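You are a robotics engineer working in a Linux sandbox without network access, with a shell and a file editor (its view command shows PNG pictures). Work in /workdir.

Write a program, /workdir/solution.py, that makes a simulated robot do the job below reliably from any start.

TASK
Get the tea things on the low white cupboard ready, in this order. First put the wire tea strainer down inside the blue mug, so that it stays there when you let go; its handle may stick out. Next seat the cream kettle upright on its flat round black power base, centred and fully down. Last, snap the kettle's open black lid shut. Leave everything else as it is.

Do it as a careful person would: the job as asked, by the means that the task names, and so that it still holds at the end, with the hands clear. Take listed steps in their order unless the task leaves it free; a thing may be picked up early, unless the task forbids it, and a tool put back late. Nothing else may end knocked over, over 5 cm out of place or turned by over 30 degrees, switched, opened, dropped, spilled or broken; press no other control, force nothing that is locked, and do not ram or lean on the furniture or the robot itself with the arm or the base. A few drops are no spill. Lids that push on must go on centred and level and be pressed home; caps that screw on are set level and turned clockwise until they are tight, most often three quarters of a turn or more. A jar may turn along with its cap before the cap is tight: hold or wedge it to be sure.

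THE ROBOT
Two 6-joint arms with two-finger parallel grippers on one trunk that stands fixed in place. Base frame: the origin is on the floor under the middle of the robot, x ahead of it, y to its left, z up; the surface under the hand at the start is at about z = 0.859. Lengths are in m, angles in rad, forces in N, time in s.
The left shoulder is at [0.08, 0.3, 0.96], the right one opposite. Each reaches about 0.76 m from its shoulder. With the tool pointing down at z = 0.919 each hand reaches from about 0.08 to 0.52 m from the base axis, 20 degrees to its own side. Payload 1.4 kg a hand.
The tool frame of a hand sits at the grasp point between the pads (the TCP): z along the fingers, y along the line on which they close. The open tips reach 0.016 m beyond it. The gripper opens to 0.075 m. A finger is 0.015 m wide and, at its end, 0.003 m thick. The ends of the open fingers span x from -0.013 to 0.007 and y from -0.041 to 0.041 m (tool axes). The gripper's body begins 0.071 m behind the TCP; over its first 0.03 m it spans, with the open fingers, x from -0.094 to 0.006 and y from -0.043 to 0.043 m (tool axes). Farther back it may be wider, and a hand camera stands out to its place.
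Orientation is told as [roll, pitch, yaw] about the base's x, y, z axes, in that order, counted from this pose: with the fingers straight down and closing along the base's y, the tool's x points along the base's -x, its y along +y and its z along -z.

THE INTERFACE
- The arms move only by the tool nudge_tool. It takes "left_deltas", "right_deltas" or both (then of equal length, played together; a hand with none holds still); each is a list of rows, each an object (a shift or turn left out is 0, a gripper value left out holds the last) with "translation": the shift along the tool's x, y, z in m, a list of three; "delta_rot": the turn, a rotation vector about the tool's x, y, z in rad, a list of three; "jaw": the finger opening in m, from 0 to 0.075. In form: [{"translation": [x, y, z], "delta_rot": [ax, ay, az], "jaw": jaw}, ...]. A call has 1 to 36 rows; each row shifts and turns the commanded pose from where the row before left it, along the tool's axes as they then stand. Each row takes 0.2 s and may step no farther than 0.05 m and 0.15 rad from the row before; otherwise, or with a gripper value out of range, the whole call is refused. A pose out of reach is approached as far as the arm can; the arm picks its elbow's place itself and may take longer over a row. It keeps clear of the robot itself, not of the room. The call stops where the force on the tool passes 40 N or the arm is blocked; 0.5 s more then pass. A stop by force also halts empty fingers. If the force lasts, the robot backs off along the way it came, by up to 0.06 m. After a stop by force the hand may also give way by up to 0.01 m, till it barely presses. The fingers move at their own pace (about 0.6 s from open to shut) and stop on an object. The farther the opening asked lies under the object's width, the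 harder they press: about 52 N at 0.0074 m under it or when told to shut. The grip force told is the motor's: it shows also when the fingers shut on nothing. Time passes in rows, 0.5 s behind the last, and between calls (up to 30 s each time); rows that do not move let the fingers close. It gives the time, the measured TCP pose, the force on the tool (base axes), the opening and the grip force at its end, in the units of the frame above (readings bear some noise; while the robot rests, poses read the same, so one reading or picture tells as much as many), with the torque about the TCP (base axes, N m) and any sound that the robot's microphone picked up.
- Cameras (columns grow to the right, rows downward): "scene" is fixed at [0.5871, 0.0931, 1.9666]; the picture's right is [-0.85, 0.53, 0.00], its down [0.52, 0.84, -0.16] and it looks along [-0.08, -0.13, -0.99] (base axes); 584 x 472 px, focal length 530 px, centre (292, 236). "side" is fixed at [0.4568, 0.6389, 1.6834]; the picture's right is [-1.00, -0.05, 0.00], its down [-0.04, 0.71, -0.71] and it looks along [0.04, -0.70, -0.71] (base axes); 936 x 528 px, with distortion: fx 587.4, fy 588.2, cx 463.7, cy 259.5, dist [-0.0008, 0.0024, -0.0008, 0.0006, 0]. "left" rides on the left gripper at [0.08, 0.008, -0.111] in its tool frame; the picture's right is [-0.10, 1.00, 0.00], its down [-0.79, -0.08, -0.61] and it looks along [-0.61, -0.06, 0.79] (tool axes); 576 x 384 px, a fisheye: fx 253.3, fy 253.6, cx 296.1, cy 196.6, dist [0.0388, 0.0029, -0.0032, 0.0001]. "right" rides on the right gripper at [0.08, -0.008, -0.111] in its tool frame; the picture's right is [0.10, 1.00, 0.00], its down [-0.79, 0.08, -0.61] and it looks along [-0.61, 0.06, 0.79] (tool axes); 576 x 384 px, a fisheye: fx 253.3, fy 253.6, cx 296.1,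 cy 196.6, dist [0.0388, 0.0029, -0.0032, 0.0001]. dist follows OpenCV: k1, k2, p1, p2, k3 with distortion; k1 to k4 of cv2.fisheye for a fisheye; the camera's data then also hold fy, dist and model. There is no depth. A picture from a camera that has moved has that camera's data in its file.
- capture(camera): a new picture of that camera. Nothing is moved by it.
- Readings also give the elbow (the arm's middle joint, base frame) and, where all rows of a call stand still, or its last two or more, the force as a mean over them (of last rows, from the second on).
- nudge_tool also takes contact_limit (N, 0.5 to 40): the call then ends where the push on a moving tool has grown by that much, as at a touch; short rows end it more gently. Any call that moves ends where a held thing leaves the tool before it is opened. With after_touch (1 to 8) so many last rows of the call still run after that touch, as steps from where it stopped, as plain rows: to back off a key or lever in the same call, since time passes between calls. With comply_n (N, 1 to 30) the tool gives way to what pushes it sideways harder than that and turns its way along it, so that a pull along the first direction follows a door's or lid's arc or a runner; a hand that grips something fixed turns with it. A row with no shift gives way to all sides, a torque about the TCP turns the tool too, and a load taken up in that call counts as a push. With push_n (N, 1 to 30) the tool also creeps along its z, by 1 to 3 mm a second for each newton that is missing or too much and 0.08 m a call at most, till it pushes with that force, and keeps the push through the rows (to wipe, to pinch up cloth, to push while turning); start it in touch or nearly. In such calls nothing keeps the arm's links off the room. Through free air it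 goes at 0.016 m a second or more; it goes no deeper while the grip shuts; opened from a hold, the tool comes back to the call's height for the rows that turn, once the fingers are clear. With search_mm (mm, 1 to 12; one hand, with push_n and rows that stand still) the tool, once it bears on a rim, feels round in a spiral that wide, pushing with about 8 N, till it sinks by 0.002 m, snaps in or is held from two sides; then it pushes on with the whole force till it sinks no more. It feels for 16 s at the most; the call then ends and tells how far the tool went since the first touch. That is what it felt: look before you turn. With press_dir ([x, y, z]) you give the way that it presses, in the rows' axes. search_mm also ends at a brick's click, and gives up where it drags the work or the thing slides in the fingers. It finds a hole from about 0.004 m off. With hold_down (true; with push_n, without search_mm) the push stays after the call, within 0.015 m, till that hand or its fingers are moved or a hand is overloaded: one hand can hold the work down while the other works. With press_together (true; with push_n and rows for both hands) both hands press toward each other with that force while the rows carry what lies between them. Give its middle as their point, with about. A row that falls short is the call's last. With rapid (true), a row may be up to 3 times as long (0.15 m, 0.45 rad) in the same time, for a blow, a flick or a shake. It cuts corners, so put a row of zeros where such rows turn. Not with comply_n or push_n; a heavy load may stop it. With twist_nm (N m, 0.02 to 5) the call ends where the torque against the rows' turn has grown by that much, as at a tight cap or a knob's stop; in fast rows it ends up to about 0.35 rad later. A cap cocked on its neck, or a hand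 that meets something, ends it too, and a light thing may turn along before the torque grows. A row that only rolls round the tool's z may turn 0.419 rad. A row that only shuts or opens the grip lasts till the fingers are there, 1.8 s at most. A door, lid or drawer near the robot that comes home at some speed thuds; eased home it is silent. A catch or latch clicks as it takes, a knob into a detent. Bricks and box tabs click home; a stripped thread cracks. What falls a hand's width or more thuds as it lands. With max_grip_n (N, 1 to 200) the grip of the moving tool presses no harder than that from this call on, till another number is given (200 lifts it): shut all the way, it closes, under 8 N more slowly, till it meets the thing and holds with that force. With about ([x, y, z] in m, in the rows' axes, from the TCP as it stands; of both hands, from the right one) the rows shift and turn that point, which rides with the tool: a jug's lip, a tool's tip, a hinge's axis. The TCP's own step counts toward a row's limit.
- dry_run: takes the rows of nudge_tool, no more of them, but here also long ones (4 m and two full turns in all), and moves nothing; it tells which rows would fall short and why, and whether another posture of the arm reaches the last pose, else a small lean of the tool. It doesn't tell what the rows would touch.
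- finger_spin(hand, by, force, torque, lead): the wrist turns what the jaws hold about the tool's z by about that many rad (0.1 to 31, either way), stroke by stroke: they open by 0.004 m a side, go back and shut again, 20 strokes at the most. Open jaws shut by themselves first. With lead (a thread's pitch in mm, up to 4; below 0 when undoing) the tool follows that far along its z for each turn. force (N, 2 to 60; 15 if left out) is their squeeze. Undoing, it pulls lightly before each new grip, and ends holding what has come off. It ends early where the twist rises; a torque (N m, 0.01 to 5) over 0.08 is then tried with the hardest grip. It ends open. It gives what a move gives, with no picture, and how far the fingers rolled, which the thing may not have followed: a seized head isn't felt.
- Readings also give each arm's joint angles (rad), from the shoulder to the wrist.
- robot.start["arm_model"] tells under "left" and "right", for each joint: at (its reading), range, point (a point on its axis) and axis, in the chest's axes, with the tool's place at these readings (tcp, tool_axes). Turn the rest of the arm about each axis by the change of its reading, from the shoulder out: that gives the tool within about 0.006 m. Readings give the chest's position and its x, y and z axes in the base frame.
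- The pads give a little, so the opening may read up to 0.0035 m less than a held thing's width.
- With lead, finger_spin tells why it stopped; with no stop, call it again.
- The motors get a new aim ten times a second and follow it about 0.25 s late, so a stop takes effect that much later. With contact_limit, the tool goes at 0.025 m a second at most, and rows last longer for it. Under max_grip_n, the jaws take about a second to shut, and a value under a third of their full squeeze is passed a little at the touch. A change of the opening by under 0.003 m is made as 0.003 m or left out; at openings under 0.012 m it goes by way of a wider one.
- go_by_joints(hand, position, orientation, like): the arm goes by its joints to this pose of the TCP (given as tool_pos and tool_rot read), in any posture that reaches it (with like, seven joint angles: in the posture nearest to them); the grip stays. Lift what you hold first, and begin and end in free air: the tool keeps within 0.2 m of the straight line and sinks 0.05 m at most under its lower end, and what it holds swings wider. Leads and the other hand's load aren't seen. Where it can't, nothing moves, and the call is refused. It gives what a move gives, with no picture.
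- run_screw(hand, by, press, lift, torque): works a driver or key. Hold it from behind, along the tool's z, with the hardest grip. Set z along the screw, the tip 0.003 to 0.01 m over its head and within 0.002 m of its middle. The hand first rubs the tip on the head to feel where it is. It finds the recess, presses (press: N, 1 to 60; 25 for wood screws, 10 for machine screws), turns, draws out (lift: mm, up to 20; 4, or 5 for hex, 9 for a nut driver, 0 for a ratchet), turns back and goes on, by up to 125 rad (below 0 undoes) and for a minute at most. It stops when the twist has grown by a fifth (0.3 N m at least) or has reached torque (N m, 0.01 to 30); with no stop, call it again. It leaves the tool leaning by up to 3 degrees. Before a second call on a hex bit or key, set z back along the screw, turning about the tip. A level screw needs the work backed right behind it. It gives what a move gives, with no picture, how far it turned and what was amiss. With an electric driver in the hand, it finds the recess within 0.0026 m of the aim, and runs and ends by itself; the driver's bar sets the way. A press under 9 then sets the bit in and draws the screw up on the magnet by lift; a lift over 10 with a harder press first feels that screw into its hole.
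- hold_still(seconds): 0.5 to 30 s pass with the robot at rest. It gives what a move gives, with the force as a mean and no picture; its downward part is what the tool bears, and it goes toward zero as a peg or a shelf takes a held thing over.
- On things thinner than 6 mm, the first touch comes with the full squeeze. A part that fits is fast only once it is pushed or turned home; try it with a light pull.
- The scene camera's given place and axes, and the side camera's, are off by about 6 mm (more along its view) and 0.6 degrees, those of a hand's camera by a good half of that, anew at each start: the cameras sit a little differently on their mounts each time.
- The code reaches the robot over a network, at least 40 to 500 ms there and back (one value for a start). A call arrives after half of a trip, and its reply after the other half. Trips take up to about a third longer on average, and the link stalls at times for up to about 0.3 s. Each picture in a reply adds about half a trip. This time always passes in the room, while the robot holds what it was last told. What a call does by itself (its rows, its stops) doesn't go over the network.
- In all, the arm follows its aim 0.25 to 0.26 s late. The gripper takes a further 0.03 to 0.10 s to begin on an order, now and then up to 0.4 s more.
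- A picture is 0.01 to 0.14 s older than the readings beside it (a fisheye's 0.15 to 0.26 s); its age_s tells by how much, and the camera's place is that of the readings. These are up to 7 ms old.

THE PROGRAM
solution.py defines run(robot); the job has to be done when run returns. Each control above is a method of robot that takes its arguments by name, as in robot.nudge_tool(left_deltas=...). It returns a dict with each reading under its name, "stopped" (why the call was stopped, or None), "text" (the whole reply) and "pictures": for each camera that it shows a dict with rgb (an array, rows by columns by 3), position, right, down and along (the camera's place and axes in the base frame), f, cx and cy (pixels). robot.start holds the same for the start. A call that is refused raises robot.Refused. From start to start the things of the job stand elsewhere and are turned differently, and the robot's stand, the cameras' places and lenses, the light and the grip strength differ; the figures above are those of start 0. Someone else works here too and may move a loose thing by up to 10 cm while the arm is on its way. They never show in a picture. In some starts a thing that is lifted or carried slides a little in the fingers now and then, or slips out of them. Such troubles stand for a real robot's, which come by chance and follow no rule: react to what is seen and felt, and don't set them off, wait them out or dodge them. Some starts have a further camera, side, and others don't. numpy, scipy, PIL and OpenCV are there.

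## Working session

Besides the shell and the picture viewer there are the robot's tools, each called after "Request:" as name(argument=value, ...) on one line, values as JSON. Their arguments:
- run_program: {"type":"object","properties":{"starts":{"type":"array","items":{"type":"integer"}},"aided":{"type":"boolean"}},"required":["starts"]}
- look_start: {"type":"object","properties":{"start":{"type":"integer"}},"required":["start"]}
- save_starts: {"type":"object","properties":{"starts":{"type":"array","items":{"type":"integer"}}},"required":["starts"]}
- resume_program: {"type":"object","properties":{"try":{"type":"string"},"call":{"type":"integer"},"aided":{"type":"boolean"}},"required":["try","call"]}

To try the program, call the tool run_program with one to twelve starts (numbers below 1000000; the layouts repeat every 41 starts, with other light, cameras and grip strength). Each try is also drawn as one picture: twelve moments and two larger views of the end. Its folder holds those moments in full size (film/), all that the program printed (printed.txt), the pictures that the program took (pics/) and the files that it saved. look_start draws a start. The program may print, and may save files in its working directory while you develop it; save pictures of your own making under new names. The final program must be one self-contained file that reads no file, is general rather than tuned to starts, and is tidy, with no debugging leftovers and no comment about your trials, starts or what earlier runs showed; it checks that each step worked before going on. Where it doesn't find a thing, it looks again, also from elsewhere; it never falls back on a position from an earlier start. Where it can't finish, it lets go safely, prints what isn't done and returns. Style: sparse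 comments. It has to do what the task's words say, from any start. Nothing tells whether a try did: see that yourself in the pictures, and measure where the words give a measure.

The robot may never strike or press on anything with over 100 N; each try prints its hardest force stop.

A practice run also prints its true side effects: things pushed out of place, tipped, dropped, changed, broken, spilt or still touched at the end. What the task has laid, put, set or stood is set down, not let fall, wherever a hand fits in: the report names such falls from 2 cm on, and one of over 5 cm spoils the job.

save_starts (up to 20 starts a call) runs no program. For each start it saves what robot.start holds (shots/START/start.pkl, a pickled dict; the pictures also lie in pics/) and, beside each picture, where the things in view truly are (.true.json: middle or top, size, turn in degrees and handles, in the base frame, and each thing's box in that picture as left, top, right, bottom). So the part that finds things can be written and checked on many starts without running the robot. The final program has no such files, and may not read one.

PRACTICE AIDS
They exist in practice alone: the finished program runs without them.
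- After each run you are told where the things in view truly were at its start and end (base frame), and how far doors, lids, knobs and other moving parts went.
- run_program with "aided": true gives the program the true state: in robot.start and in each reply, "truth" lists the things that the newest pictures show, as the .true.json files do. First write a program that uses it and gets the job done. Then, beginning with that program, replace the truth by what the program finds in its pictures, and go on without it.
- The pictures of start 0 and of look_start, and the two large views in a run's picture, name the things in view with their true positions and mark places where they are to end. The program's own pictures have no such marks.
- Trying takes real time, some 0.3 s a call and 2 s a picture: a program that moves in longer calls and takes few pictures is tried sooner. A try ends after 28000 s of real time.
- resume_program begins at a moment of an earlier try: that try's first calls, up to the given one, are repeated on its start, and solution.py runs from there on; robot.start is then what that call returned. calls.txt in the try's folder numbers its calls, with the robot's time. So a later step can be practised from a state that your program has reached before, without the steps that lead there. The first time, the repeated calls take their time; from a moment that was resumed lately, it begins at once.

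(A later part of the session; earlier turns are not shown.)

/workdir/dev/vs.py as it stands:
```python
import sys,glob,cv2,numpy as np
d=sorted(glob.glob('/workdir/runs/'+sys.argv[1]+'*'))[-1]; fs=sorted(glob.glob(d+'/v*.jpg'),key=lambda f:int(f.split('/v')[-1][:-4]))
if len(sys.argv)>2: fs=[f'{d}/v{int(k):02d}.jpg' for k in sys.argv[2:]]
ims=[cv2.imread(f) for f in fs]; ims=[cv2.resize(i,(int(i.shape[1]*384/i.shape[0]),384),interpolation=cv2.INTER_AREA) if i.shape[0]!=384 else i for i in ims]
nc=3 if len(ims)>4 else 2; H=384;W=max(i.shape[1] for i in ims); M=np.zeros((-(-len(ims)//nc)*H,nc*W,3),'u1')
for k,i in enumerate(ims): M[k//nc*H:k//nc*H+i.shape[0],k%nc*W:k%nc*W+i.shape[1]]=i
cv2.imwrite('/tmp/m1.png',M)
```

Request:
run_program(starts=[2,31], aided=true)

```text
start 2: the program ran to its end; ended at 439 s after 291 calls; force stops 0; side effects: none; picture: runs/022_start2/film.png
truly, at the start (base frame, m): tea strainer middle [0.454, -0.141, 0.884], turned 173.0 degrees; mug top [0.622, -0.15, 0.867], turned 2.0 degrees; kettle middle [0.519, 0.02, 0.958], turned -180.0 degrees; kettle base top [0.716, 0.159, 0.877], turned -14.0 degrees; kettle lid middle [0.497, 0.019, 1.116], turned to 81.9 degrees (shut 0.0, open 82.0); blender speed dial middle [0.477, -0.34, 0.945], turned to 0.0 degrees (shut 0.0, open 120.0); kettle switch middle [0.495, 0.117, 0.882], turned to -0.0 degrees (shut 0.0, open 14.0); right cupboard door middle [0.367, -0.294, 0.67], turned to 0.0 degrees (shut 0.0, open 108.0); left cupboard door middle [0.367, 0.154, 0.67], turned to 0.0 degrees (shut 0.0, open 108.0); blender middle [0.57, -0.34, 0.935], turned -90.0 degrees; blender jug middle [0.57, -0.365, 1.113], turned -90.0 degrees; kettle base middle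 [0.716, 0.159, 0.871], turned -14.0 degrees; mug middle [0.64, -0.149, 0.907], turned 2.0 degrees; blender lid middle [0.57, -0.34, 1.222], turned -90.0 degrees; kettle base cord middle [0.812, 0.154, 0.897]
truly, at the end (base frame, m): tea strainer middle [0.454, -0.141, 0.884], turned 173.0 degrees; mug top [0.622, -0.15, 0.867], turned 2.0 degrees; kettle middle [0.711, 0.157, 0.974], turned 171.0 degrees; kettle base top [0.737, 0.154, 0.877], turned -11.0 degrees; kettle lid middle [0.738, 0.152, 1.078], turned to 2.9 degrees (shut 0.0, open 82.0); kettle switch middle [0.701, 0.256, 0.898], turned to 0.0 degrees (shut 0.0, open 14.0); kettle base middle [0.737, 0.154, 0.871], turned -11.0 degrees; kettle base plug middle [0.828, 0.06, 1.02], turned -90.0 degrees; blender speed dial middle [0.477, -0.34, 0.945], turned to 0.0 degrees (shut 0.0, open 120.0); kettle base cord middle [0.818, 0.15, 0.897]; blender jug middle [0.57, -0.365, 1.113], turned -90.0 degrees; blender lid middle [0.57, -0.34, 1.222], turned -90.0 degrees; blender middle [0.57, -0.34, 0.935], turned -90.0 degrees; mug middle [0.64, -0.149, 0.907], turned 2.0 degrees; left cupboard door middle [0.367, 0.154, 0.67], turned to 0.0 degrees (shut 0.0, open 108.0); blender plug middle [0.828, -0.2, 1.02], turned -90.0 degrees
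truly, parts that move: kettle lid turns from 0 (shut) to 82 (open) degrees: 81.9 at the start, 2.9 to 81.9 on the way, 2.9 at the end; blender speed dial turns from 0 (shut) to 120 (open) degrees: 0 at the start, 0 to 0 on the way, 0 at the end; kettle switch turns from 0 (shut) to 14 (open) degrees: -0 at the start, -0 to -0 on the way, 0 at the end; right cupboard door turns from 0 (shut) to 108 (open) degrees: 0 at the start, 0 to 0 on the way, 0 at the end; left cupboard door turns from 0 (shut) to 108 (open) degrees: 0 at the start, 0 to 0 on the way, 0 at the end
OUBT kettle seat 1.5 -6.8 0.2
77 t301 s set_kettle_dow mu64/10 ba100/5 DOUBT kettle seat 1.7 -6.7 0.2
Trying again: the kettle isn't where it was.
78 t301 s find mu63/10 ba100/5 DOUBT kettle seat 1.9 -6.7 0.2
79 t301 s find mu64/10 ba100/4 DOUBT kettle seat 3.8 -7.3 1.6
80 t312 s find mu64/10 ba100/4 DOUBT kettle seat 3.7 -7.4 1.6
81 t312 s find mu64/10 ba100/4 DOUBT kettle seat 3.3 -7.5 1.6
82 t321 r find ba97/5 DOUBT kettle seat 3.3 -7.6 1.6
83 t321 r find ke71/9 ba97/5 seat 17.4 -6.8 1.5
84 t332 l take_handle ke65/7 ba98/3 seat 9.3 -4.7 1.7
85 t336 l take_handle ke73/7 ba95/2 seat 9.1 -4.1 1.7
86 t343 l take_handle mu67/5 ba100/1 seat 8.7 -2.4 0.6
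87 t348 l lift_kettle ke93/5 ba100/1 j20.1 in[ 62  -1 137] z9 W9.0 seat 1.3 4.0 2.1
88 t351 l lift_kettle ke92/5 mu69/5 ba100/1 j19.8 in[ 62  -1 138] z24 W10.0 seat 6.5 19.4 1.7
89 t354 l lower_on_base ke98/5 ba100/1 j19.8 in[ 62  -1 138] z8 W9.6 seat 5.5 2.8 0.0
90 t354 s lower_on_base mu66/10 ba88/2 DOUBT kettle j19.8 in[ 62  -1 138] z8 W9.6 seat 5.2 2.9 0.0
91 t360 l lower_on_base ba100/1 DOUBT kettle j19.8 in[ 62  -1 138] z8 W9.6 seat 1.0 3.2 0.5
92 t370 l set_kettle_dow ba99/2 DOUBT kettle seat 2.2 -6.5 0.1
93 t370 s set_kettle_dow mu65/10 ba96/5 DOUBT kettle seat 2.5 -6.4 0.1
Trying again: the kettle isn't where it was.
94 t370 s find mu63/10 ba100/5 DOUBT kettle seat 2.6 -6.4 0.1
95 t370 s find mu63/10 ba100/4 DOUBT kettle seat 2.1 -5.0 2.1
96 t380 s find mu65/10 ba100/4 DOUBT kettle seat 1.9 -5.0 2.1
97 t380 s find mu67/10 ba96/4 DOUBT kettle seat 0.7 -5.1 2.1
98 t389 r find ba91/5 DOUBT kettle seat 0.7 -5.1 2.0
99 t389 r find ba94/5 seat 11.8 -4.5 2.0
100 t401 l take_handle ke75/7 ba100/2 seat 6.2 -3.4 2.0
101 t405 l take_handle ke74/7 ba97/2 seat 6.2 -3.0 2.0
102 t412 l take_handle mu70/5 ba100/1 seat 6.2 -1.2 0.8
103 t417 l lift_kettle ke92/5 mu70/6 ba100/1 j19.5 in[ 57  -2 136] z10 W9.0 seat 3.5 5.6 2.4
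104 t420 l lift_kettle ke92/5 mu68/5 ba95/1 j19.5 in[ 57  -1 137] z28 W10.0 seat 7.9 24.3 2.0
105 t423 l lower_on_base ke95/5 mu72/5 ba100/1 j19.5 in[ 58  -2 136] z6 W9.6 seat 4.1 2.1 0.7
106 t423 s lower_on_base mu67/10 ba94/2 DOUBT kettle j19.5 in[ 58  -2 136] z6 W9.6 seat 3.9 2.2 0.7
107 t428 l lower_on_base ba97/1 DOUBT kettle j19.5 in[ 58  -2 136] z6 W9.7 seat 2.0 2.3 0.5
108 t438 l set_kettle_dow ba100/2 DOUBT kettle seat 2.1 -6.6 0.2
109 t438 s set_kettle_dow mu65/10 ba97/5 DOUBT kettle seat 2.3 -6.6 0.2
Trying again: the kettle isn't where it was.
TROUBLE the kettle isn't seated on its base

start 31: the program ran to its end; ended at 615 s after 492 calls; force stops 0; side effects: none; picture: runs/022_start31/film.png
truly, at the start (base frame, m): tea strainer middle [0.49, -0.18, 0.884], turned -90.0 degrees; mug top [0.614, -0.135, 0.867], turned -41.0 degrees; kettle middle [0.569, 0.02, 0.958], turned -180.0 degrees; kettle base top [0.512, 0.228, 0.877], turned -102.0 degrees; kettle lid middle [0.547, 0.019, 1.116], turned to 81.9 degrees (shut 0.0, open 82.0); kettle base middle [0.512, 0.228, 0.871], turned -102.0 degrees; blender speed dial middle [0.527, -0.34, 0.945], turned to 0.0 degrees (shut 0.0, open 120.0); right cupboard door middle [0.417, -0.294, 0.67], turned to 0.0 degrees (shut 0.0, open 108.0); blender middle [0.62, -0.34, 0.935], turned -90.0 degrees; kettle switch middle [0.545, 0.117, 0.882], turned to -0.0 degrees (shut 0.0, open 14.0); left cupboard door middle [0.417, 0.154, 0.67], turned to 0.0 degrees (shut 0.0, open 108.0); mug middle [0.628, -0.147, 0.907], turned -41.0 degrees; blender jug middle [0.62, -0.365, 1.113], turned -90.0 degrees; kettle base cord middle [0.735, 0.128, 0.917]; blender lid middle [0.62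, -0.34, 1.222], turned -90.0 degrees; blender cord middle [0.812, -0.24, 0.889]
truly, at the end (base frame, m): tea strainer middle [0.49, -0.18, 0.884], turned -90.0 degrees; mug top [0.614, -0.135, 0.867], turned -41.0 degrees; kettle middle [0.514, 0.225, 0.974], turned 174.0 degrees; kettle base top [0.54, 0.221, 0.877], turned -99.0 degrees; kettle lid middle [0.492, 0.227, 1.132], turned to 81.8 degrees (shut 0.0, open 82.0); kettle switch middle [0.501, 0.324, 0.898], turned to 0.0 degrees (shut 0.0, open 14.0); kettle base middle [0.54, 0.221, 0.871], turned -99.0 degrees; blender speed dial middle [0.527, -0.34, 0.945], turned to 0.0 degrees (shut 0.0, open 120.0); blender jug middle [0.62, -0.365, 1.113], turned -90.0 degrees; blender lid middle [0.62, -0.34, 1.222], turned -90.0 degrees; blender middle [0.62, -0.34, 0.935], turned -90.0 degrees; left cupboard door middle [0.417, 0.154, 0.67], turned to 0.0 degrees (shut 0.0, open 108.0); kettle base cord middle [0.756, 0.12, 0.896]
truly, parts that move: kettle lid turns from 0 (shut) to 82 (open) degrees: 81.9 at the start, 81.8 to 81.9 on the way, 81.8 at the end; blender speed dial turns from 0 (shut) to 120 (open) degrees: 0 at the start, 0 to 0 on the way, 0 at the end; right cupboard door turns from 0 (shut) to 108 (open) degrees: 0 at the start, 0 to 0 on the way, 0 at the end; kettle switch turns from 0 (shut) to 14 (open) degrees: -0 at the start, -0 to -0 on the way, 0 at the end; left cupboard door turns from 0 (shut) to 108 (open) degrees: 0 at the start, 0 to 0 on the way, 0 at the end
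ke75/6 mu40/10 ba81/6 st70/10 j20.2 in[ 61  -3 140] z21 W9.6 seat 6.9 3.9 1.5
178 t556 l lower_on_base ke94/5 ba94/1 j20.2 in[ 61  -2 140] z20 W9.4 seat 2.8 2.6 0.6
179 t556 s lower_on_base ke74/6 mu41/10 ba79/6 st73/10 j20.2 in[ 61  -3 140] z20 W9.4 seat 2.4 2.1 0.7
180 t560 l lower_on_base ke93/5 ba100/1 j20.2 in[ 61  -2 140] z25 W9.9 seat 2.6 7.3 0.7
181 t560 s lower_on_base ke74/6 ba79/6 st69/10 DOUBT mug j20.2 in[ 61  -3 140] z25 W9.9 seat 2.5 7.1 0.7
182 t566 l lower_on_base ke93/5 ba100/1 DOUBT mug j20.2 in[ 61  -2 140] z29 W9.6 seat 3.7 11.7 0.6
183 t566 s lower_on_base ke71/6 ba81/6 st73/10 DOUBT mug j20.2 in[ 61  -3 140] z29 W9.6 seat 3.4 11.7 0.6
184 t570 l lower_on_base ke93/5 ba100/1 DOUBT mug j20.2 in[ 61  -2 140] z24 W9.9 seat 1.9 6.4 0.5
185 t570 s lower_on_base ke76/6 ba79/6 st68/10 DOUBT mug j20.2 in[ 61  -3 140] z24 W9.9 seat 2.3 6.4 0.5
186 t575 l lower_on_base ke92/5 ba100/1 DOUBT mug j20.2 in[ 61  -2 140] z26 W9.7 seat 1.3 8.6 0.4
187 t575 s lower_on_base ke72/6 ba81/6 st72/10 DOUBT mug j20.2 in[ 61  -2 140] z26 W9.7 seat 0.8 8.5 0.1
188 t579 l lower_on_base ke91/5 ba100/1 DOUBT mug j20.2 in[ 61  -2 140] z21 W9.7 seat 6.9 3.2 1.2
189 t579 s lower_on_base ke76/6 ba85/5 st71/10 DOUBT mug j20.2 in[ 61  -3 140] z21 W9.7 seat 7.2 3.1 1.2
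190 t584 l lower_on_base ke93/5 ba91/1 DOUBT mug j20.2 in[ 61  -3 140] z20 W10.1 seat 3.4 2.4 0.9
191 t584 s lower_on_base ke73/6 ba79/6 st69/10 DOUBT mug j20.2 in[ 61  -3 140] z20 W10.1 seat 3.9 2.1 1.0
192 t588 l lower_on_base ke96/5 ba100/1 DOUBT mug j20.2 in[ 61  -2 140] z29 W9.6 seat 3.3 11.7 0.8
193 t588 s lower_on_base ke70/6 ba81/6 st70/10 DOUBT mug j20.2 in[ 61  -3 140] z30 W9.6 seat 3.1 12.1 0.8
194 t593 l lower_on_base ke90/5 ba100/1 DOUBT mug j20.2 in[ 61  -3 139] z27 W9.6 seat 0.9 9.1 0.1
195 t593 s lower_on_base ke74/6 ba81/6 st74/10 DOUBT mug j20.2 in[ 61  -3 139] z27 W9.6 seat 0.3 9.1 0.1
196 t597 l lower_on_base ke92/5 ba100/1 DOUBT mug j20.2 in[ 61  -3 139] z21 W9.6 seat 5.7 3.2 1.0
197 t597 s lower_on_base ke74/6 ba83/5 st69/10 DOUBT mug j20.2 in[ 61  -3 140] z21 W9.6 seat 5.8 3.2 1.0
198 t609 l set_kettle_dow ba99/2 DOUBT mug seat 6.1 0.3 0.7
199 t609 s set_kettle_dow ba75/6 st72/10 DOUBT mug seat 4.8 0.6 1.1
200 t609 s find ba81/6 st73/10 DOUBT mug seat 4.4 0.8 1.1
201 t609 s find mu43/10 ba81/6 st71/10 seat 4.3 0.9 1.1
DONE [0.004 0.001 0.019]
   TRUE kettle [0.514, 0.225, 0.974] yaw 174.0 tilt 0 [0.876, 1.072] 
   TRUE kettle base [0.54, 0.221, 0.871] yaw -99.0 tilt 0 [0.86, 0.883]
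```

```bash
cd /workdir; grep -v '^$' runs/022_start2/printed.txt | head -36 | cut -c1-170; echo; grep -v '^$' runs/022_start31/printed.txt | head -50 | cut -c1-170
```

```text
1 t0 s run  DOUBT strainer base blender kettle mug
2 t0 s run mu60/10
3 t16 s run mu58/10
4 t16 s run mu58/10
5 t24 l take_handle ba91/6 st72/10
6 t28 l take_handle ba91/5
7 t35 l take_handle ba88/5
8 t40 l lift_kettle ke93/5 ba90/5 j19.8 in[ 63   2 138] z6 W9.0
9 t44 l lift_kettle ke97/5 ba90/4 st64/5 j19.8 in[ 63   2 138] z16 W10.0
10 t47 l carry ke91/5 ba89/3 st63/4 j19.8 in[ 63   2 138] z35 W10.1
11 t51 l carry ke95/5 ba92/3 st54/1 j19.8 in[ 63   2 137] z41 W9.6
12 t54 l carry ke92/5 ba90/2 j19.8 in[ 63   2 137] z34 W9.5
13 t57 l carry ke91/5 j19.8 in[ 63   2 137] z38 W9.5
14 t60 l carry ke96/5 ba100/1 j19.8 in[ 63   2 137] z37 W9.8 seat 4.0 21.1 0.6
15 t63 l lower_on_base ke96/5 ba100/1 j19.8 in[ 63   2 137] z28 W10.0 seat 0.7 11.9 0.1
16 t63 s lower_on_base ke73/7 mu62/10 ba94/2 j19.8 in[ 64   2 136] z27 W10.0 seat 2.4 11.1 1.4
17 t68 l lower_on_base ke94/5 ba100/1 j19.8 in[ 63   2 136] z19 W9.8 seat 1.0 3.2 0.2
18 t68 s lower_on_base ke78/7 mu62/10 ba94/3 j19.8 in[ 64   2 135] z19 W9.8 seat 1.4 3.2 0.8
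19 t72 l lower_on_base ke94/5 ba100/1 j19.8 in[ 64   2 136] z20 W9.8 seat 8.6 4.1 1.8
20 t72 s lower_on_base ke80/7 mu62/10 ba100/3 j19.8 in[ 64   2 136] z20 W9.8 seat 6.6 3.8 1.2
21 t77 l lower_on_base ke92/5 ba100/1 j19.8 in[ 64   2 137] z20 W10.2 seat 3.1 4.2 0.2
22 t77 s lower_on_base ke84/7 mu62/10 ba100/3 j19.8 in[ 64   2 136] z20 W10.2 seat 4.9 4.2 0.9
23 t81 l lower_on_base ke94/5 ba100/1 j19.8 in[ 63   2 137] z29 W10.1 seat 5.5 12.7 1.1
24 t81 s lower_on_base ke83/7 mu63/10 ba100/3 j19.8 in[ 64   2 136] z28 W10.1 seat 3.1 12.0 0.5
25 t85 l lower_on_base ke94/5 ba100/1 j19.8 in[ 63   2 137] z24 W10.2 seat 2.1 8.3 0.5
26 t85 s lower_on_base ke78/7 mu61/10 ba100/3 j19.8 in[ 64   2 136] z24 W10.2 seat 1.6 8.0 0.3
27 t90 l lower_on_base ke94/5 ba100/1 j19.8 in[ 64   2 137] z21 W10.2 seat 6.9 5.0 1.7
28 t90 s lower_on_base ke76/7 mu62/10 ba100/3 j19.8 in[ 64   2 136] z21 W10.2 seat 4.5 4.6 1.1
29 t95 l lower_on_base ke92/5 ba100/1 j19.8 in[ 64   2 137] z23 W10.5 seat 1.5 7.3 0.2
30 t95 s lower_on_base ke77/7 mu64/10 ba100/3 j19.8 in[ 64   2 136] z23 W10.5 seat 1.8 7.1 0.3
31 t99 l lower_on_base ke94/5 ba100/1 j19.8 in[ 63   2 137] z22 W10.5 seat 8.4 6.3 2.0
32 t99 s lower_on_base ke77/7 mu64/10 ba100/3 j19.8 in[ 64   2 136] z22 W10.5 seat 6.2 5.9 1.4
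33 t111 l set_kettle_dow ba100/2 seat 7.5 3.4 1.1
34 t111 s set_kettle_dow mu62/10 ba96/4 seat 5.4 3.4 0.7
35 t116 l take_handle ba100/1 seat 5.6 3.6 0.7
36 t120 l take_handle ba100/1 seat 5.9 3.8 0.7

1 t0 s run  DOUBT base kettle blender strainer mug
2 t0 s run ke59/9 mu46/10 DOUBT strainer
3 t16 s run ke63/9 mu47/10 DOUBT strainer
4 t16 s run ke63/9 mu49/10 st67/10
5 t29 l take_handle ba97/5
6 t33 l take_handle ba96/4
7 t40 l take_handle ba94/3
8 t46 l lift_kettle ke91/5 ba95/3 j20.2 in[ 60  -3 143] z7 W9.0
9 t49 l lift_kettle ke90/5 ba93/3 j20.2 in[ 59  -3 143] z14 W10.0
10 t52 l carry ke90/5 ba93/2 j20.2 in[ 59  -3 143] z35 W9.6
11 t56 l carry ke93/5 ba100/2 j20.2 in[ 59  -2 143] z39 W9.3
12 t59 l carry ke90/5 ba100/1 j20.2 in[ 59  -2 142] z35 W9.3
13 t62 l carry ke87/5 j20.2 in[ 60  -3 142] z41 W9.2
14 t66 l carry ke89/5 ba100/1 j20.2 in[ 59  -3 142] z35 W9.5 seat 2.1 18.0 0.5
15 t69 l lower_on_base ke86/5 ba100/1 j20.2 in[ 59  -3 142] z25 W9.5 seat 2.0 7.4 0.6
16 t69 s lower_on_base ke73/6 mu40/10 ba78/6 st69/10 j20.2 in[ 59  -3 142] z23 W9.5 seat 3.5 6.2 1.1
17 t74 l lower_on_base ke84/5 ba100/1 j20.2 in[ 59  -3 142] z30 W9.3 seat 2.2 12.5 0.4
18 t74 s lower_on_base ke69/6 mu41/10 ba81/6 st69/10 j20.2 in[ 59  -3 142] z29 W9.3 seat 3.3 12.1 0.6
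19 t79 l lower_on_base ke85/5 ba100/1 j20.2 in[ 60  -3 142] z25 W9.6 seat 2.3 7.7 0.7
20 t79 s lower_on_base ke71/6 mu41/10 ba79/6 st68/10 j20.2 in[ 60  -3 142] z24 W9.6 seat 2.2 6.9 0.6
21 t84 l lower_on_base ke91/5 ba100/1 j20.2 in[ 59  -3 142] z28 W9.4 seat 0.9 11.3 0.5
22 t84 s lower_on_base ke72/6 mu41/10 ba81/6 st67/10 j20.2 in[ 59  -3 142] z28 W9.4 seat 1.3 11.2 0.4
23 t89 l lower_on_base ke88/5 ba100/1 j20.2 in[ 60  -3 141] z20 W9.4 seat 5.8 2.9 0.9
24 t89 s lower_on_base ke75/6 mu41/10 ba83/6 st69/10 j20.2 in[ 60  -3 141] z19 W9.4 seat 6.7 2.4 1.2
25 t94 l lower_on_base ke90/5 ba100/1 j20.2 in[ 60  -3 142] z22 W9.6 seat 3.5 5.1 0.8
26 t94 s lower_on_base ke71/6 mu40/10 ba82/6 st67/10 j20.2 in[ 60  -4 142] z22 W9.6 seat 3.1 4.7 0.8
27 t98 l lower_on_base ke88/5 ba100/1 j20.2 in[ 60  -3 142] z28 W9.2 seat 3.2 11.4 0.5
28 t98 s lower_on_base ke75/6 mu40/10 ba81/6 st68/10 j20.2 in[ 60  -3 142] z28 W9.2 seat 2.7 11.3 0.5
29 t103 l lower_on_base ke89/5 ba100/1 j20.2 in[ 60  -3 141] z25 W9.5 seat 1.9 8.4 0.3
30 t103 s lower_on_base ke71/6 mu41/10 ba82/6 st66/10 j20.2 in[ 60  -3 142] z25 W9.5 seat 1.7 7.9 0.3
31 t108 l lower_on_base ke90/5 ba100/1 j20.2 in[ 60  -3 141] z20 W9.5 seat 6.5 2.6 0.7
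32 t108 s lower_on_base ke74/6 mu41/10 ba80/5 st67/10 j20.2 in[ 60  -3 141] z20 W9.5 seat 6.9 2.6 1.0
33 t113 l lower_on_base ke89/5 ba100/1 j20.2 in[ 60  -3 141] z22 W9.9 seat 3.6 5.5 1.0
34 t113 s lower_on_base ke73/6 mu41/10 ba79/6 st66/10 j20.2 in[ 60  -3 141] z22 W9.9 seat 3.1 5.1 0.9
35 t119 l lower_on_base ke86/5 ba100/1 j20.2 in[ 60  -3 142] z29 W9.7 seat 3.3 12.1 0.6
36 t119 s lower_on_base ke73/6 mu41/10 ba81/6 st65/10 j20.2 in[ 60  -3 142] z29 W9.7 seat 2.8 11.9 0.6
37 t124 l lower_on_base ke87/5 ba100/1 j20.2 in[ 60  -3 142] z27 W9.6 seat 0.6 10.2 0.4
38 t124 s lower_on_base ke71/6 mu42/10 ba78/6 st64/10 j20.2 in[ 60  -3 142] z27 W9.6 seat 1.4 10.2 0.2
39 t129 l lower_on_base ke90/5 ba100/1 j20.2 in[ 60  -3 142] z20 W9.6 seat 7.4 2.6 0.9
40 t129 s lower_on_base ke72/6 mu42/10 ba83/6 st64/10 j20.2 in[ 60  -3 142] z19 W9.6 seat 7.9 2.2 1.1
41 t140 l set_kettle_dow ba98/2 seat 8.8 0.1 1.0
42 t140 s set_kettle_dow mu41/10 ba62/5 st69/10 seat 9.0 0.4 1.2
43 t145 l take_handle ba94/2 seat 8.8 0.5 1.1
44 t149 l take_handle ba95/2 seat 8.6 0.7 1.1
45 t157 l take_handle ba100/1 seat 10.0 0.4 0.9
46 t162 l lift_kettle ke95/5 ba100/1 j20.2 in[ 60  -1 141] z25 W9.0 seat 0.2 7.6 2.4
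47 t166 l lift_kettle ke91/5 ba100/1 j20.2 in[ 60  -1 142] z39 W10.0 seat 10.6 22.0 0.5
48 t169 l lower_on_base ke95/5 ba100/1 j20.2 in[ 60  -1 141] z30 W9.3 seat 3.1 13.2 0.7
49 t169 s lower_on_base ke69/6 mu41/10 ba64/6 st65/10 j20.2 in[ 60  -1 142] z30 W9.3 seat 3.3 12.9 0.9
50 t174 l lower_on_base ke92/5 ba100/1 j20.2 in[ 60  -1 141] z20 W9.6 seat 2.8 3.2 1.0
```

```bash
cd /workdir; python - <<'P'
import pickle,numpy as np
L=pickle.load(open('runs/017_start7/log.pkl','rb'))
np.set_printoptions(precision=0,suppress=True,linewidth=200)
for q,q0,q1,q2,s,tag in L[5:]:
    r=(q-q2-10.3*s)*1e3; m=(q2-q0)*1e3
    print(tag.ljust(12),' | '.join(f'{a:5.0f} {b:5.1f}' if abs(a)>0.6 else f'    . {b:5.1f}' for a,b in zip(m,r)))
P
```

```text
lift 11 0.06     1  -2.5 |    -3 -16.1 |   -58 -14.5 |    59  21.3 |     .   3.6 |     .   4.8
carry 0.25     174  -5.6 |     2 -13.8 |   -37 -11.4 |    -9   8.8 |  -112  -4.2 |    96   7.4
carry 0.5      164  -6.5 |    18  17.1 |   -47 -14.4 |   -29  12.2 |  -117  -0.6 |    85   6.1
carry 1        273  -1.8 |   223  14.1 |  -287 -12.2 |    31  16.7 |  -192  -4.8 |   127   3.6
j1 1             3   3.1 |     .  13.5 |     . -12.2 |    -1  17.4 |    -1  -3.7 |     .   3.1
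j1 2             5   5.8 |     1  12.3 |    -3  -8.9 |     5  11.9 |    -4   0.2 |     .   3.5
j1 1            -3   0.5 |     .  12.5 |     .  -9.4 |    -1  13.6 |     .   0.2 |     1   2.6
j1 0            -3  -4.6 |     .  12.1 |     .  -8.8 |     .  13.5 |     .   0.7 |    -1   4.1
j1 -1           -5  -7.1 |     .  11.9 |    -1  -7.9 |     1  12.2 |    -4   5.7 |     1   3.6
j1 -2          -12  -3.2 |     .  11.7 |     .  -8.4 |    -3  15.7 |     6  -1.2 |     .   2.9
j1 -1            3   1.5 |    -1  12.9 |     2 -10.1 |    -1  16.4 |    -1  -0.0 |     1   2.3
j1 0             5   4.8 |     2  11.0 |    -4  -6.1 |     4  12.0 |    -1   1.3 |    -1   3.8
j2 1             1   3.7 |    14  17.1 |     .  -6.9 |     .   9.4 |    -2   2.9 |     .   3.1
j2 2             1   2.7 |    24  13.7 |     1  -8.3 |    -1   5.4 |     .   2.4 |     .   2.7
j2 1             1   1.7 |    -1  -5.2 |     1  -9.3 |    -2   8.0 |    -1   4.0 |     2   0.8
j2 0            -1   2.5 |    -1 -24.0 |    -2  -7.3 |     3   5.3 |     5  -2.2 |    -1   2.1
j2 -1            1   1.9 |   -23 -20.8 |     1  -8.2 |     .   9.4 |    -1   0.0 |     .   2.0
j2 -2            .   2.0 |   -18 -23.3 |    -1  -6.9 |     2  10.7 |    -1   1.5 |     .   1.9
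j2 -1            .   1.7 |     1  -4.4 |    -1  -5.7 |     .  10.8 |     .   1.5 |    -2   4.2
j2 0             .   1.6 |     1  14.3 |     .  -5.6 |     1   9.3 |     1   0.5 |     .   4.0
j3 1             .   1.9 |     .  14.8 |     6   8.2 |    -2  11.1 |     .   0.2 |     .   3.7
j3 2             .   2.1 |     2  12.7 |    19   8.2 |     2   3.7 |     .  -0.6 |     .   3.1
j3 1             .   1.8 |     2  11.1 |    -3  -8.7 |     1   2.3 |     .   0.0 |    -1   4.0
j3 0             .   1.3 |     4   8.0 |   -26  -2.2 |     6  -0.4 |    -1   1.2 |     .   4.1
j3 -1           -1   2.0 |     1   7.4 |    -5 -16.8 |     .   1.0 |     2  -0.9 |     .   4.1
j3 -2            1   1.1 |     .   8.4 |   -16 -20.8 |    -8  13.4 |    -1   1.4 |     1   3.5
j3 -1            .   1.5 |     .   8.6 |     .  -1.0 |     4   8.4 |     .   1.2 |     .   4.0
j3 0             .   1.7 |     1   7.8 |     3  16.3 |     2   5.6 |     .   1.1 |     .   4.0
j4 1             .   1.7 |     1   6.0 |    11   4.5 |     9  12.2 |     1  -0.3 |     .   4.1
j4 2             .   2.1 |    -2   7.4 |     3   1.3 |     9  21.0 |     .  -0.6 |     .   3.5
j4 1             .   1.5 |     .   7.2 |     .   0.9 |    -1   1.8 |    -1   0.1 |     .   3.7
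j4 0             .   2.0 |     1   6.6 |     .   1.4 |    -8  -9.2 |     .  -0.2 |     2   1.7
j4 -1            .   1.7 |     .   7.6 |     1   1.4 |   -23  -1.9 |     .   0.7 |     .   2.4
j4 -2            .   1.4 |     .   8.0 |     1   0.8 |    -7 -14.0 |    -2   2.8 |     1   1.2
j4 -1            1   0.7 |     1   7.2 |     .   0.9 |    -1   6.6 |     3  -0.2 |    -3   3.8
j4 0            -1   1.5 |     .   6.9 |    -1   1.4 |     5  21.2 |     .  -0.9 |     .   3.9
j5 1             .   1.9 |    -1   7.9 |     3  -1.5 |    -2  23.0 |    16   1.2 |     2   1.6
j5 2             1   0.9 |     .   7.5 |     .  -1.2 |     2  20.7 |    15   4.5 |    -1   2.0
j5 1             .   0.7 |     2   5.6 |    -3   2.3 |     4  16.5 |   -15   0.7 |     .   2.7
j5 0             .   0.5 |    -1   6.7 |     3  -1.2 |    -1  17.5 |   -16  -1.7 |    -1   4.2
j5 -1            .   0.6 |     .   6.8 |     1  -2.1 |    10   5.6 |   -17  -2.6 |     1   3.6
j5 -2            .   1.2 |     2   4.8 |    -3   0.9 |     1   4.9 |   -19  -0.9 |     1   2.9
j5 -1            1   0.2 |     .   5.3 |     .   0.4 |     1   3.4 |     9   8.8 |     .   2.3
j5 0             2  -1.7 |     .   5.4 |     2  -1.5 |    -2   5.8 |    13  13.7 |     1   1.4
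j6 1             .  -1.3 |     .   4.8 |    -1  -0.8 |     .   5.0 |     2  11.3 |    10  11.4
j6 2            -1  -0.6 |     .   5.1 |     .  -0.6 |     2   2.7 |     3   7.3 |    21   9.3
j6 1            -1  -0.0 |     .   5.2 |     1  -1.4 |    -1   3.7 |     7  -0.4 |    -7  -4.0
j6 0             .  -0.3 |     .   5.6 |     1  -2.3 |    -1   4.8 |    -1   1.8 |   -23   0.4
j6 -1            .  -0.2 |     1   4.3 |    -3   0.9 |     3   1.2 |     .   2.0 |   -15  -3.9
j6 -2            .  -0.2 |    -1   5.1 |     4  -2.7 |    -4   5.9 |    -1   3.2 |   -18  -5.1
j6 -1            .  -0.1 |     .   4.5 |    -2  -1.2 |     2   3.6 |     1   1.8 |    11   3.3
j6 0             .  -0.5 |     .   4.4 |     1  -1.9 |    -2   6.0 |     .   1.4 |    13   9.5
down 0.06        .  -1.0 |     .   1.7 |    28  13.1 |   -25 -11.0 |    -3   4.2 |     .   8.9
down 0.05       -1  -0.1 |    -1   2.0 |    41  13.0 |   -39 -11.5 |     1   2.8 |     1   7.9
down 0.04        .   0.1 |    -1   4.0 |    44   7.6 |   -41 -10.6 |     .   2.8 |     .   8.3
down 0.03        .   0.4 |     .   6.8 |    34   9.9 |   -40  -7.9 |     .   3.3 |     .   7.9
down 0.02       -1   1.1 |     .  10.2 |    34  10.3 |   -35 -10.8 |     3   0.4 |    -1   8.6
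unload 8         .   1.0 |     7  27.0 |    19  15.7 |     3  49.4 |    -3  -2.0 |     7   1.9
unload 5         2  -0.9 |     2  48.4 |     1  33.9 |     . 124.6 |    -3  -3.8 |     2   1.0
unload 2        -2   0.8 |     1  70.4 |     4  49.0 |     4 195.4 |     1 -10.2 |     .   0.9
unload 0         .   0.4 |     1  84.9 |     2  58.9 |     6 238.5 |    -2 -11.7 |     1   0.3
```

```bash
cd /workdir; grep -v '^$' runs/022_start2/printed.txt | sed -n 37,80p | grep -v 'lower_on_base ke[0-9/]* \(ba\|mu\)[^D]*$' | cut -c1-170; python dev/vs.py 022_start2 16 34 36 37 38 39
```

```text
37 t127 l take_handle ba100/1 seat 7.3 4.0 0.4
38 t132 l lift_kettle ke92/5 ba100/1 j19.8 in[ 59   1 138] z22 W9.0 seat 0.9 6.6 2.0
39 t136 l lift_kettle  DOUBT kettle j0.0 in[ 59   1 138] z207 W10.0
  !! stopped (left hand): the held thing left the tool; the commanded pose is now the measured one stopped (left hand): the held thing left the tool; the commanded pose i
40 t142 l set_kettle_dow  DOUBT kettle
41 t142 s set_kettle_dow mu64/10 ba93/5 DOUBT kettle
Trying again: the kettle isn't where it was.
42 t142 s find mu67/10 ba93/5 DOUBT kettle
43 t142 s find mu65/10 ba93/4 DOUBT kettle seat 5.3 -15.9 0.5
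44 t154 s find mu66/10 ba97/5 DOUBT kettle seat 5.3 -15.7 0.6
45 t154 s find mu66/10 ba93/5 DOUBT kettle seat 3.4 -15.5 0.6
46 t162 r find ba100/5 DOUBT kettle seat 3.0 -14.9 0.6
47 t162 r find ke66/9 ba99/6
48 t174 l take_handle ba77/3 DOUBT kettle
Trying again: the kettle isn't where it was.
49 t174 s find mu64/10 ba79/5 DOUBT kettle
50 t174 s find mu64/10 ba97/5 DOUBT kettle seat 5.2 -14.0 0.7
51 t185 s find mu66/10 ba100/5 DOUBT kettle seat 5.1 -14.0 0.7
52 t185 s find mu66/10 ba100/4 DOUBT kettle seat 4.8 -13.9 0.8
53 t193 r find ba97/5 DOUBT kettle seat 4.8 -13.7 0.7
54 t193 r find ke67/9 ba97/6
55 t205 l take_handle ke67/7 ba100/3 seat 4.2 -11.2 0.7
56 t211 l take_handle ba100/3 seat 3.0 -10.5 0.7
57 t218 l take_handle ba100/1 seat 3.4 -9.4 0.2
58 t223 l lift_kettle ke80/3 j23.8 in[119  -1 140] z17 W9.0 seat 12.6 5.5 0.9
59 t226 l lower_on_base  DOUBT kettle j0.0 in[119  -1 140] z177 W7.4
  !! stopped (left hand): the held thing left the tool; the commanded pose is now the measured one stopped (left hand): the held thing left the tool; the commanded pose i
60 t233 l set_kettle_dow  DOUBT kettle
61 t233 s set_kettle_dow mu64/10 ba92/4 DOUBT kettle
Trying again: the kettle isn't where it was.
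62 t233 s find mu66/10 ba92/4 DOUBT kettle
63 t233 s find mu67/10 ba93/5 DOUBT kettle seat 5.3 -11.4 1.0
64 t243 s find mu67/10 ba97/5 DOUBT kettle seat 5.2 -11.1 1.1
65 t243 s find mu67/10 ba100/4 DOUBT kettle seat 2.7 -11.0 1.2
66 t252 r find ba96/5 DOUBT kettle seat 2.5 -10.9 1.2
67 t252 r find ke69/9 ba95/6 seat 19.6 -9.4 1.0
68 t263 l take_handle ke63/7 ba93/2 seat 7.8 -7.7 0.9
69 t267 l take_handle ke68/7 ba93/2 seat 7.2 -6.5 0.9
70 t274 l take_handle ba100/1 seat 8.4 -3.9 0.6
71 t279 l lift_kettle ke92/5 mu74/6 ba100/1 j19.5 in[ 60  -1 135] z10 W9.0 seat 1.7 2.2 1.6
72 t282 l lift_kettle ke94/5 ba100/2 j19.5 in[ 60  -2 135] z23 W10.0 seat 4.8 16.1 1.5
74 t286 s lower_on_base mu64/10 ba88/3 DOUBT kettle j19.5 in[ 61  -2 135] z9 W9.7 seat 5.6 1.6 0.3
75 t290 l lower_on_base ba100/1 DOUBT kettle j19.5 in[ 61  -2 135] z10 W9.8 seat 1.4 2.5 0.6
```

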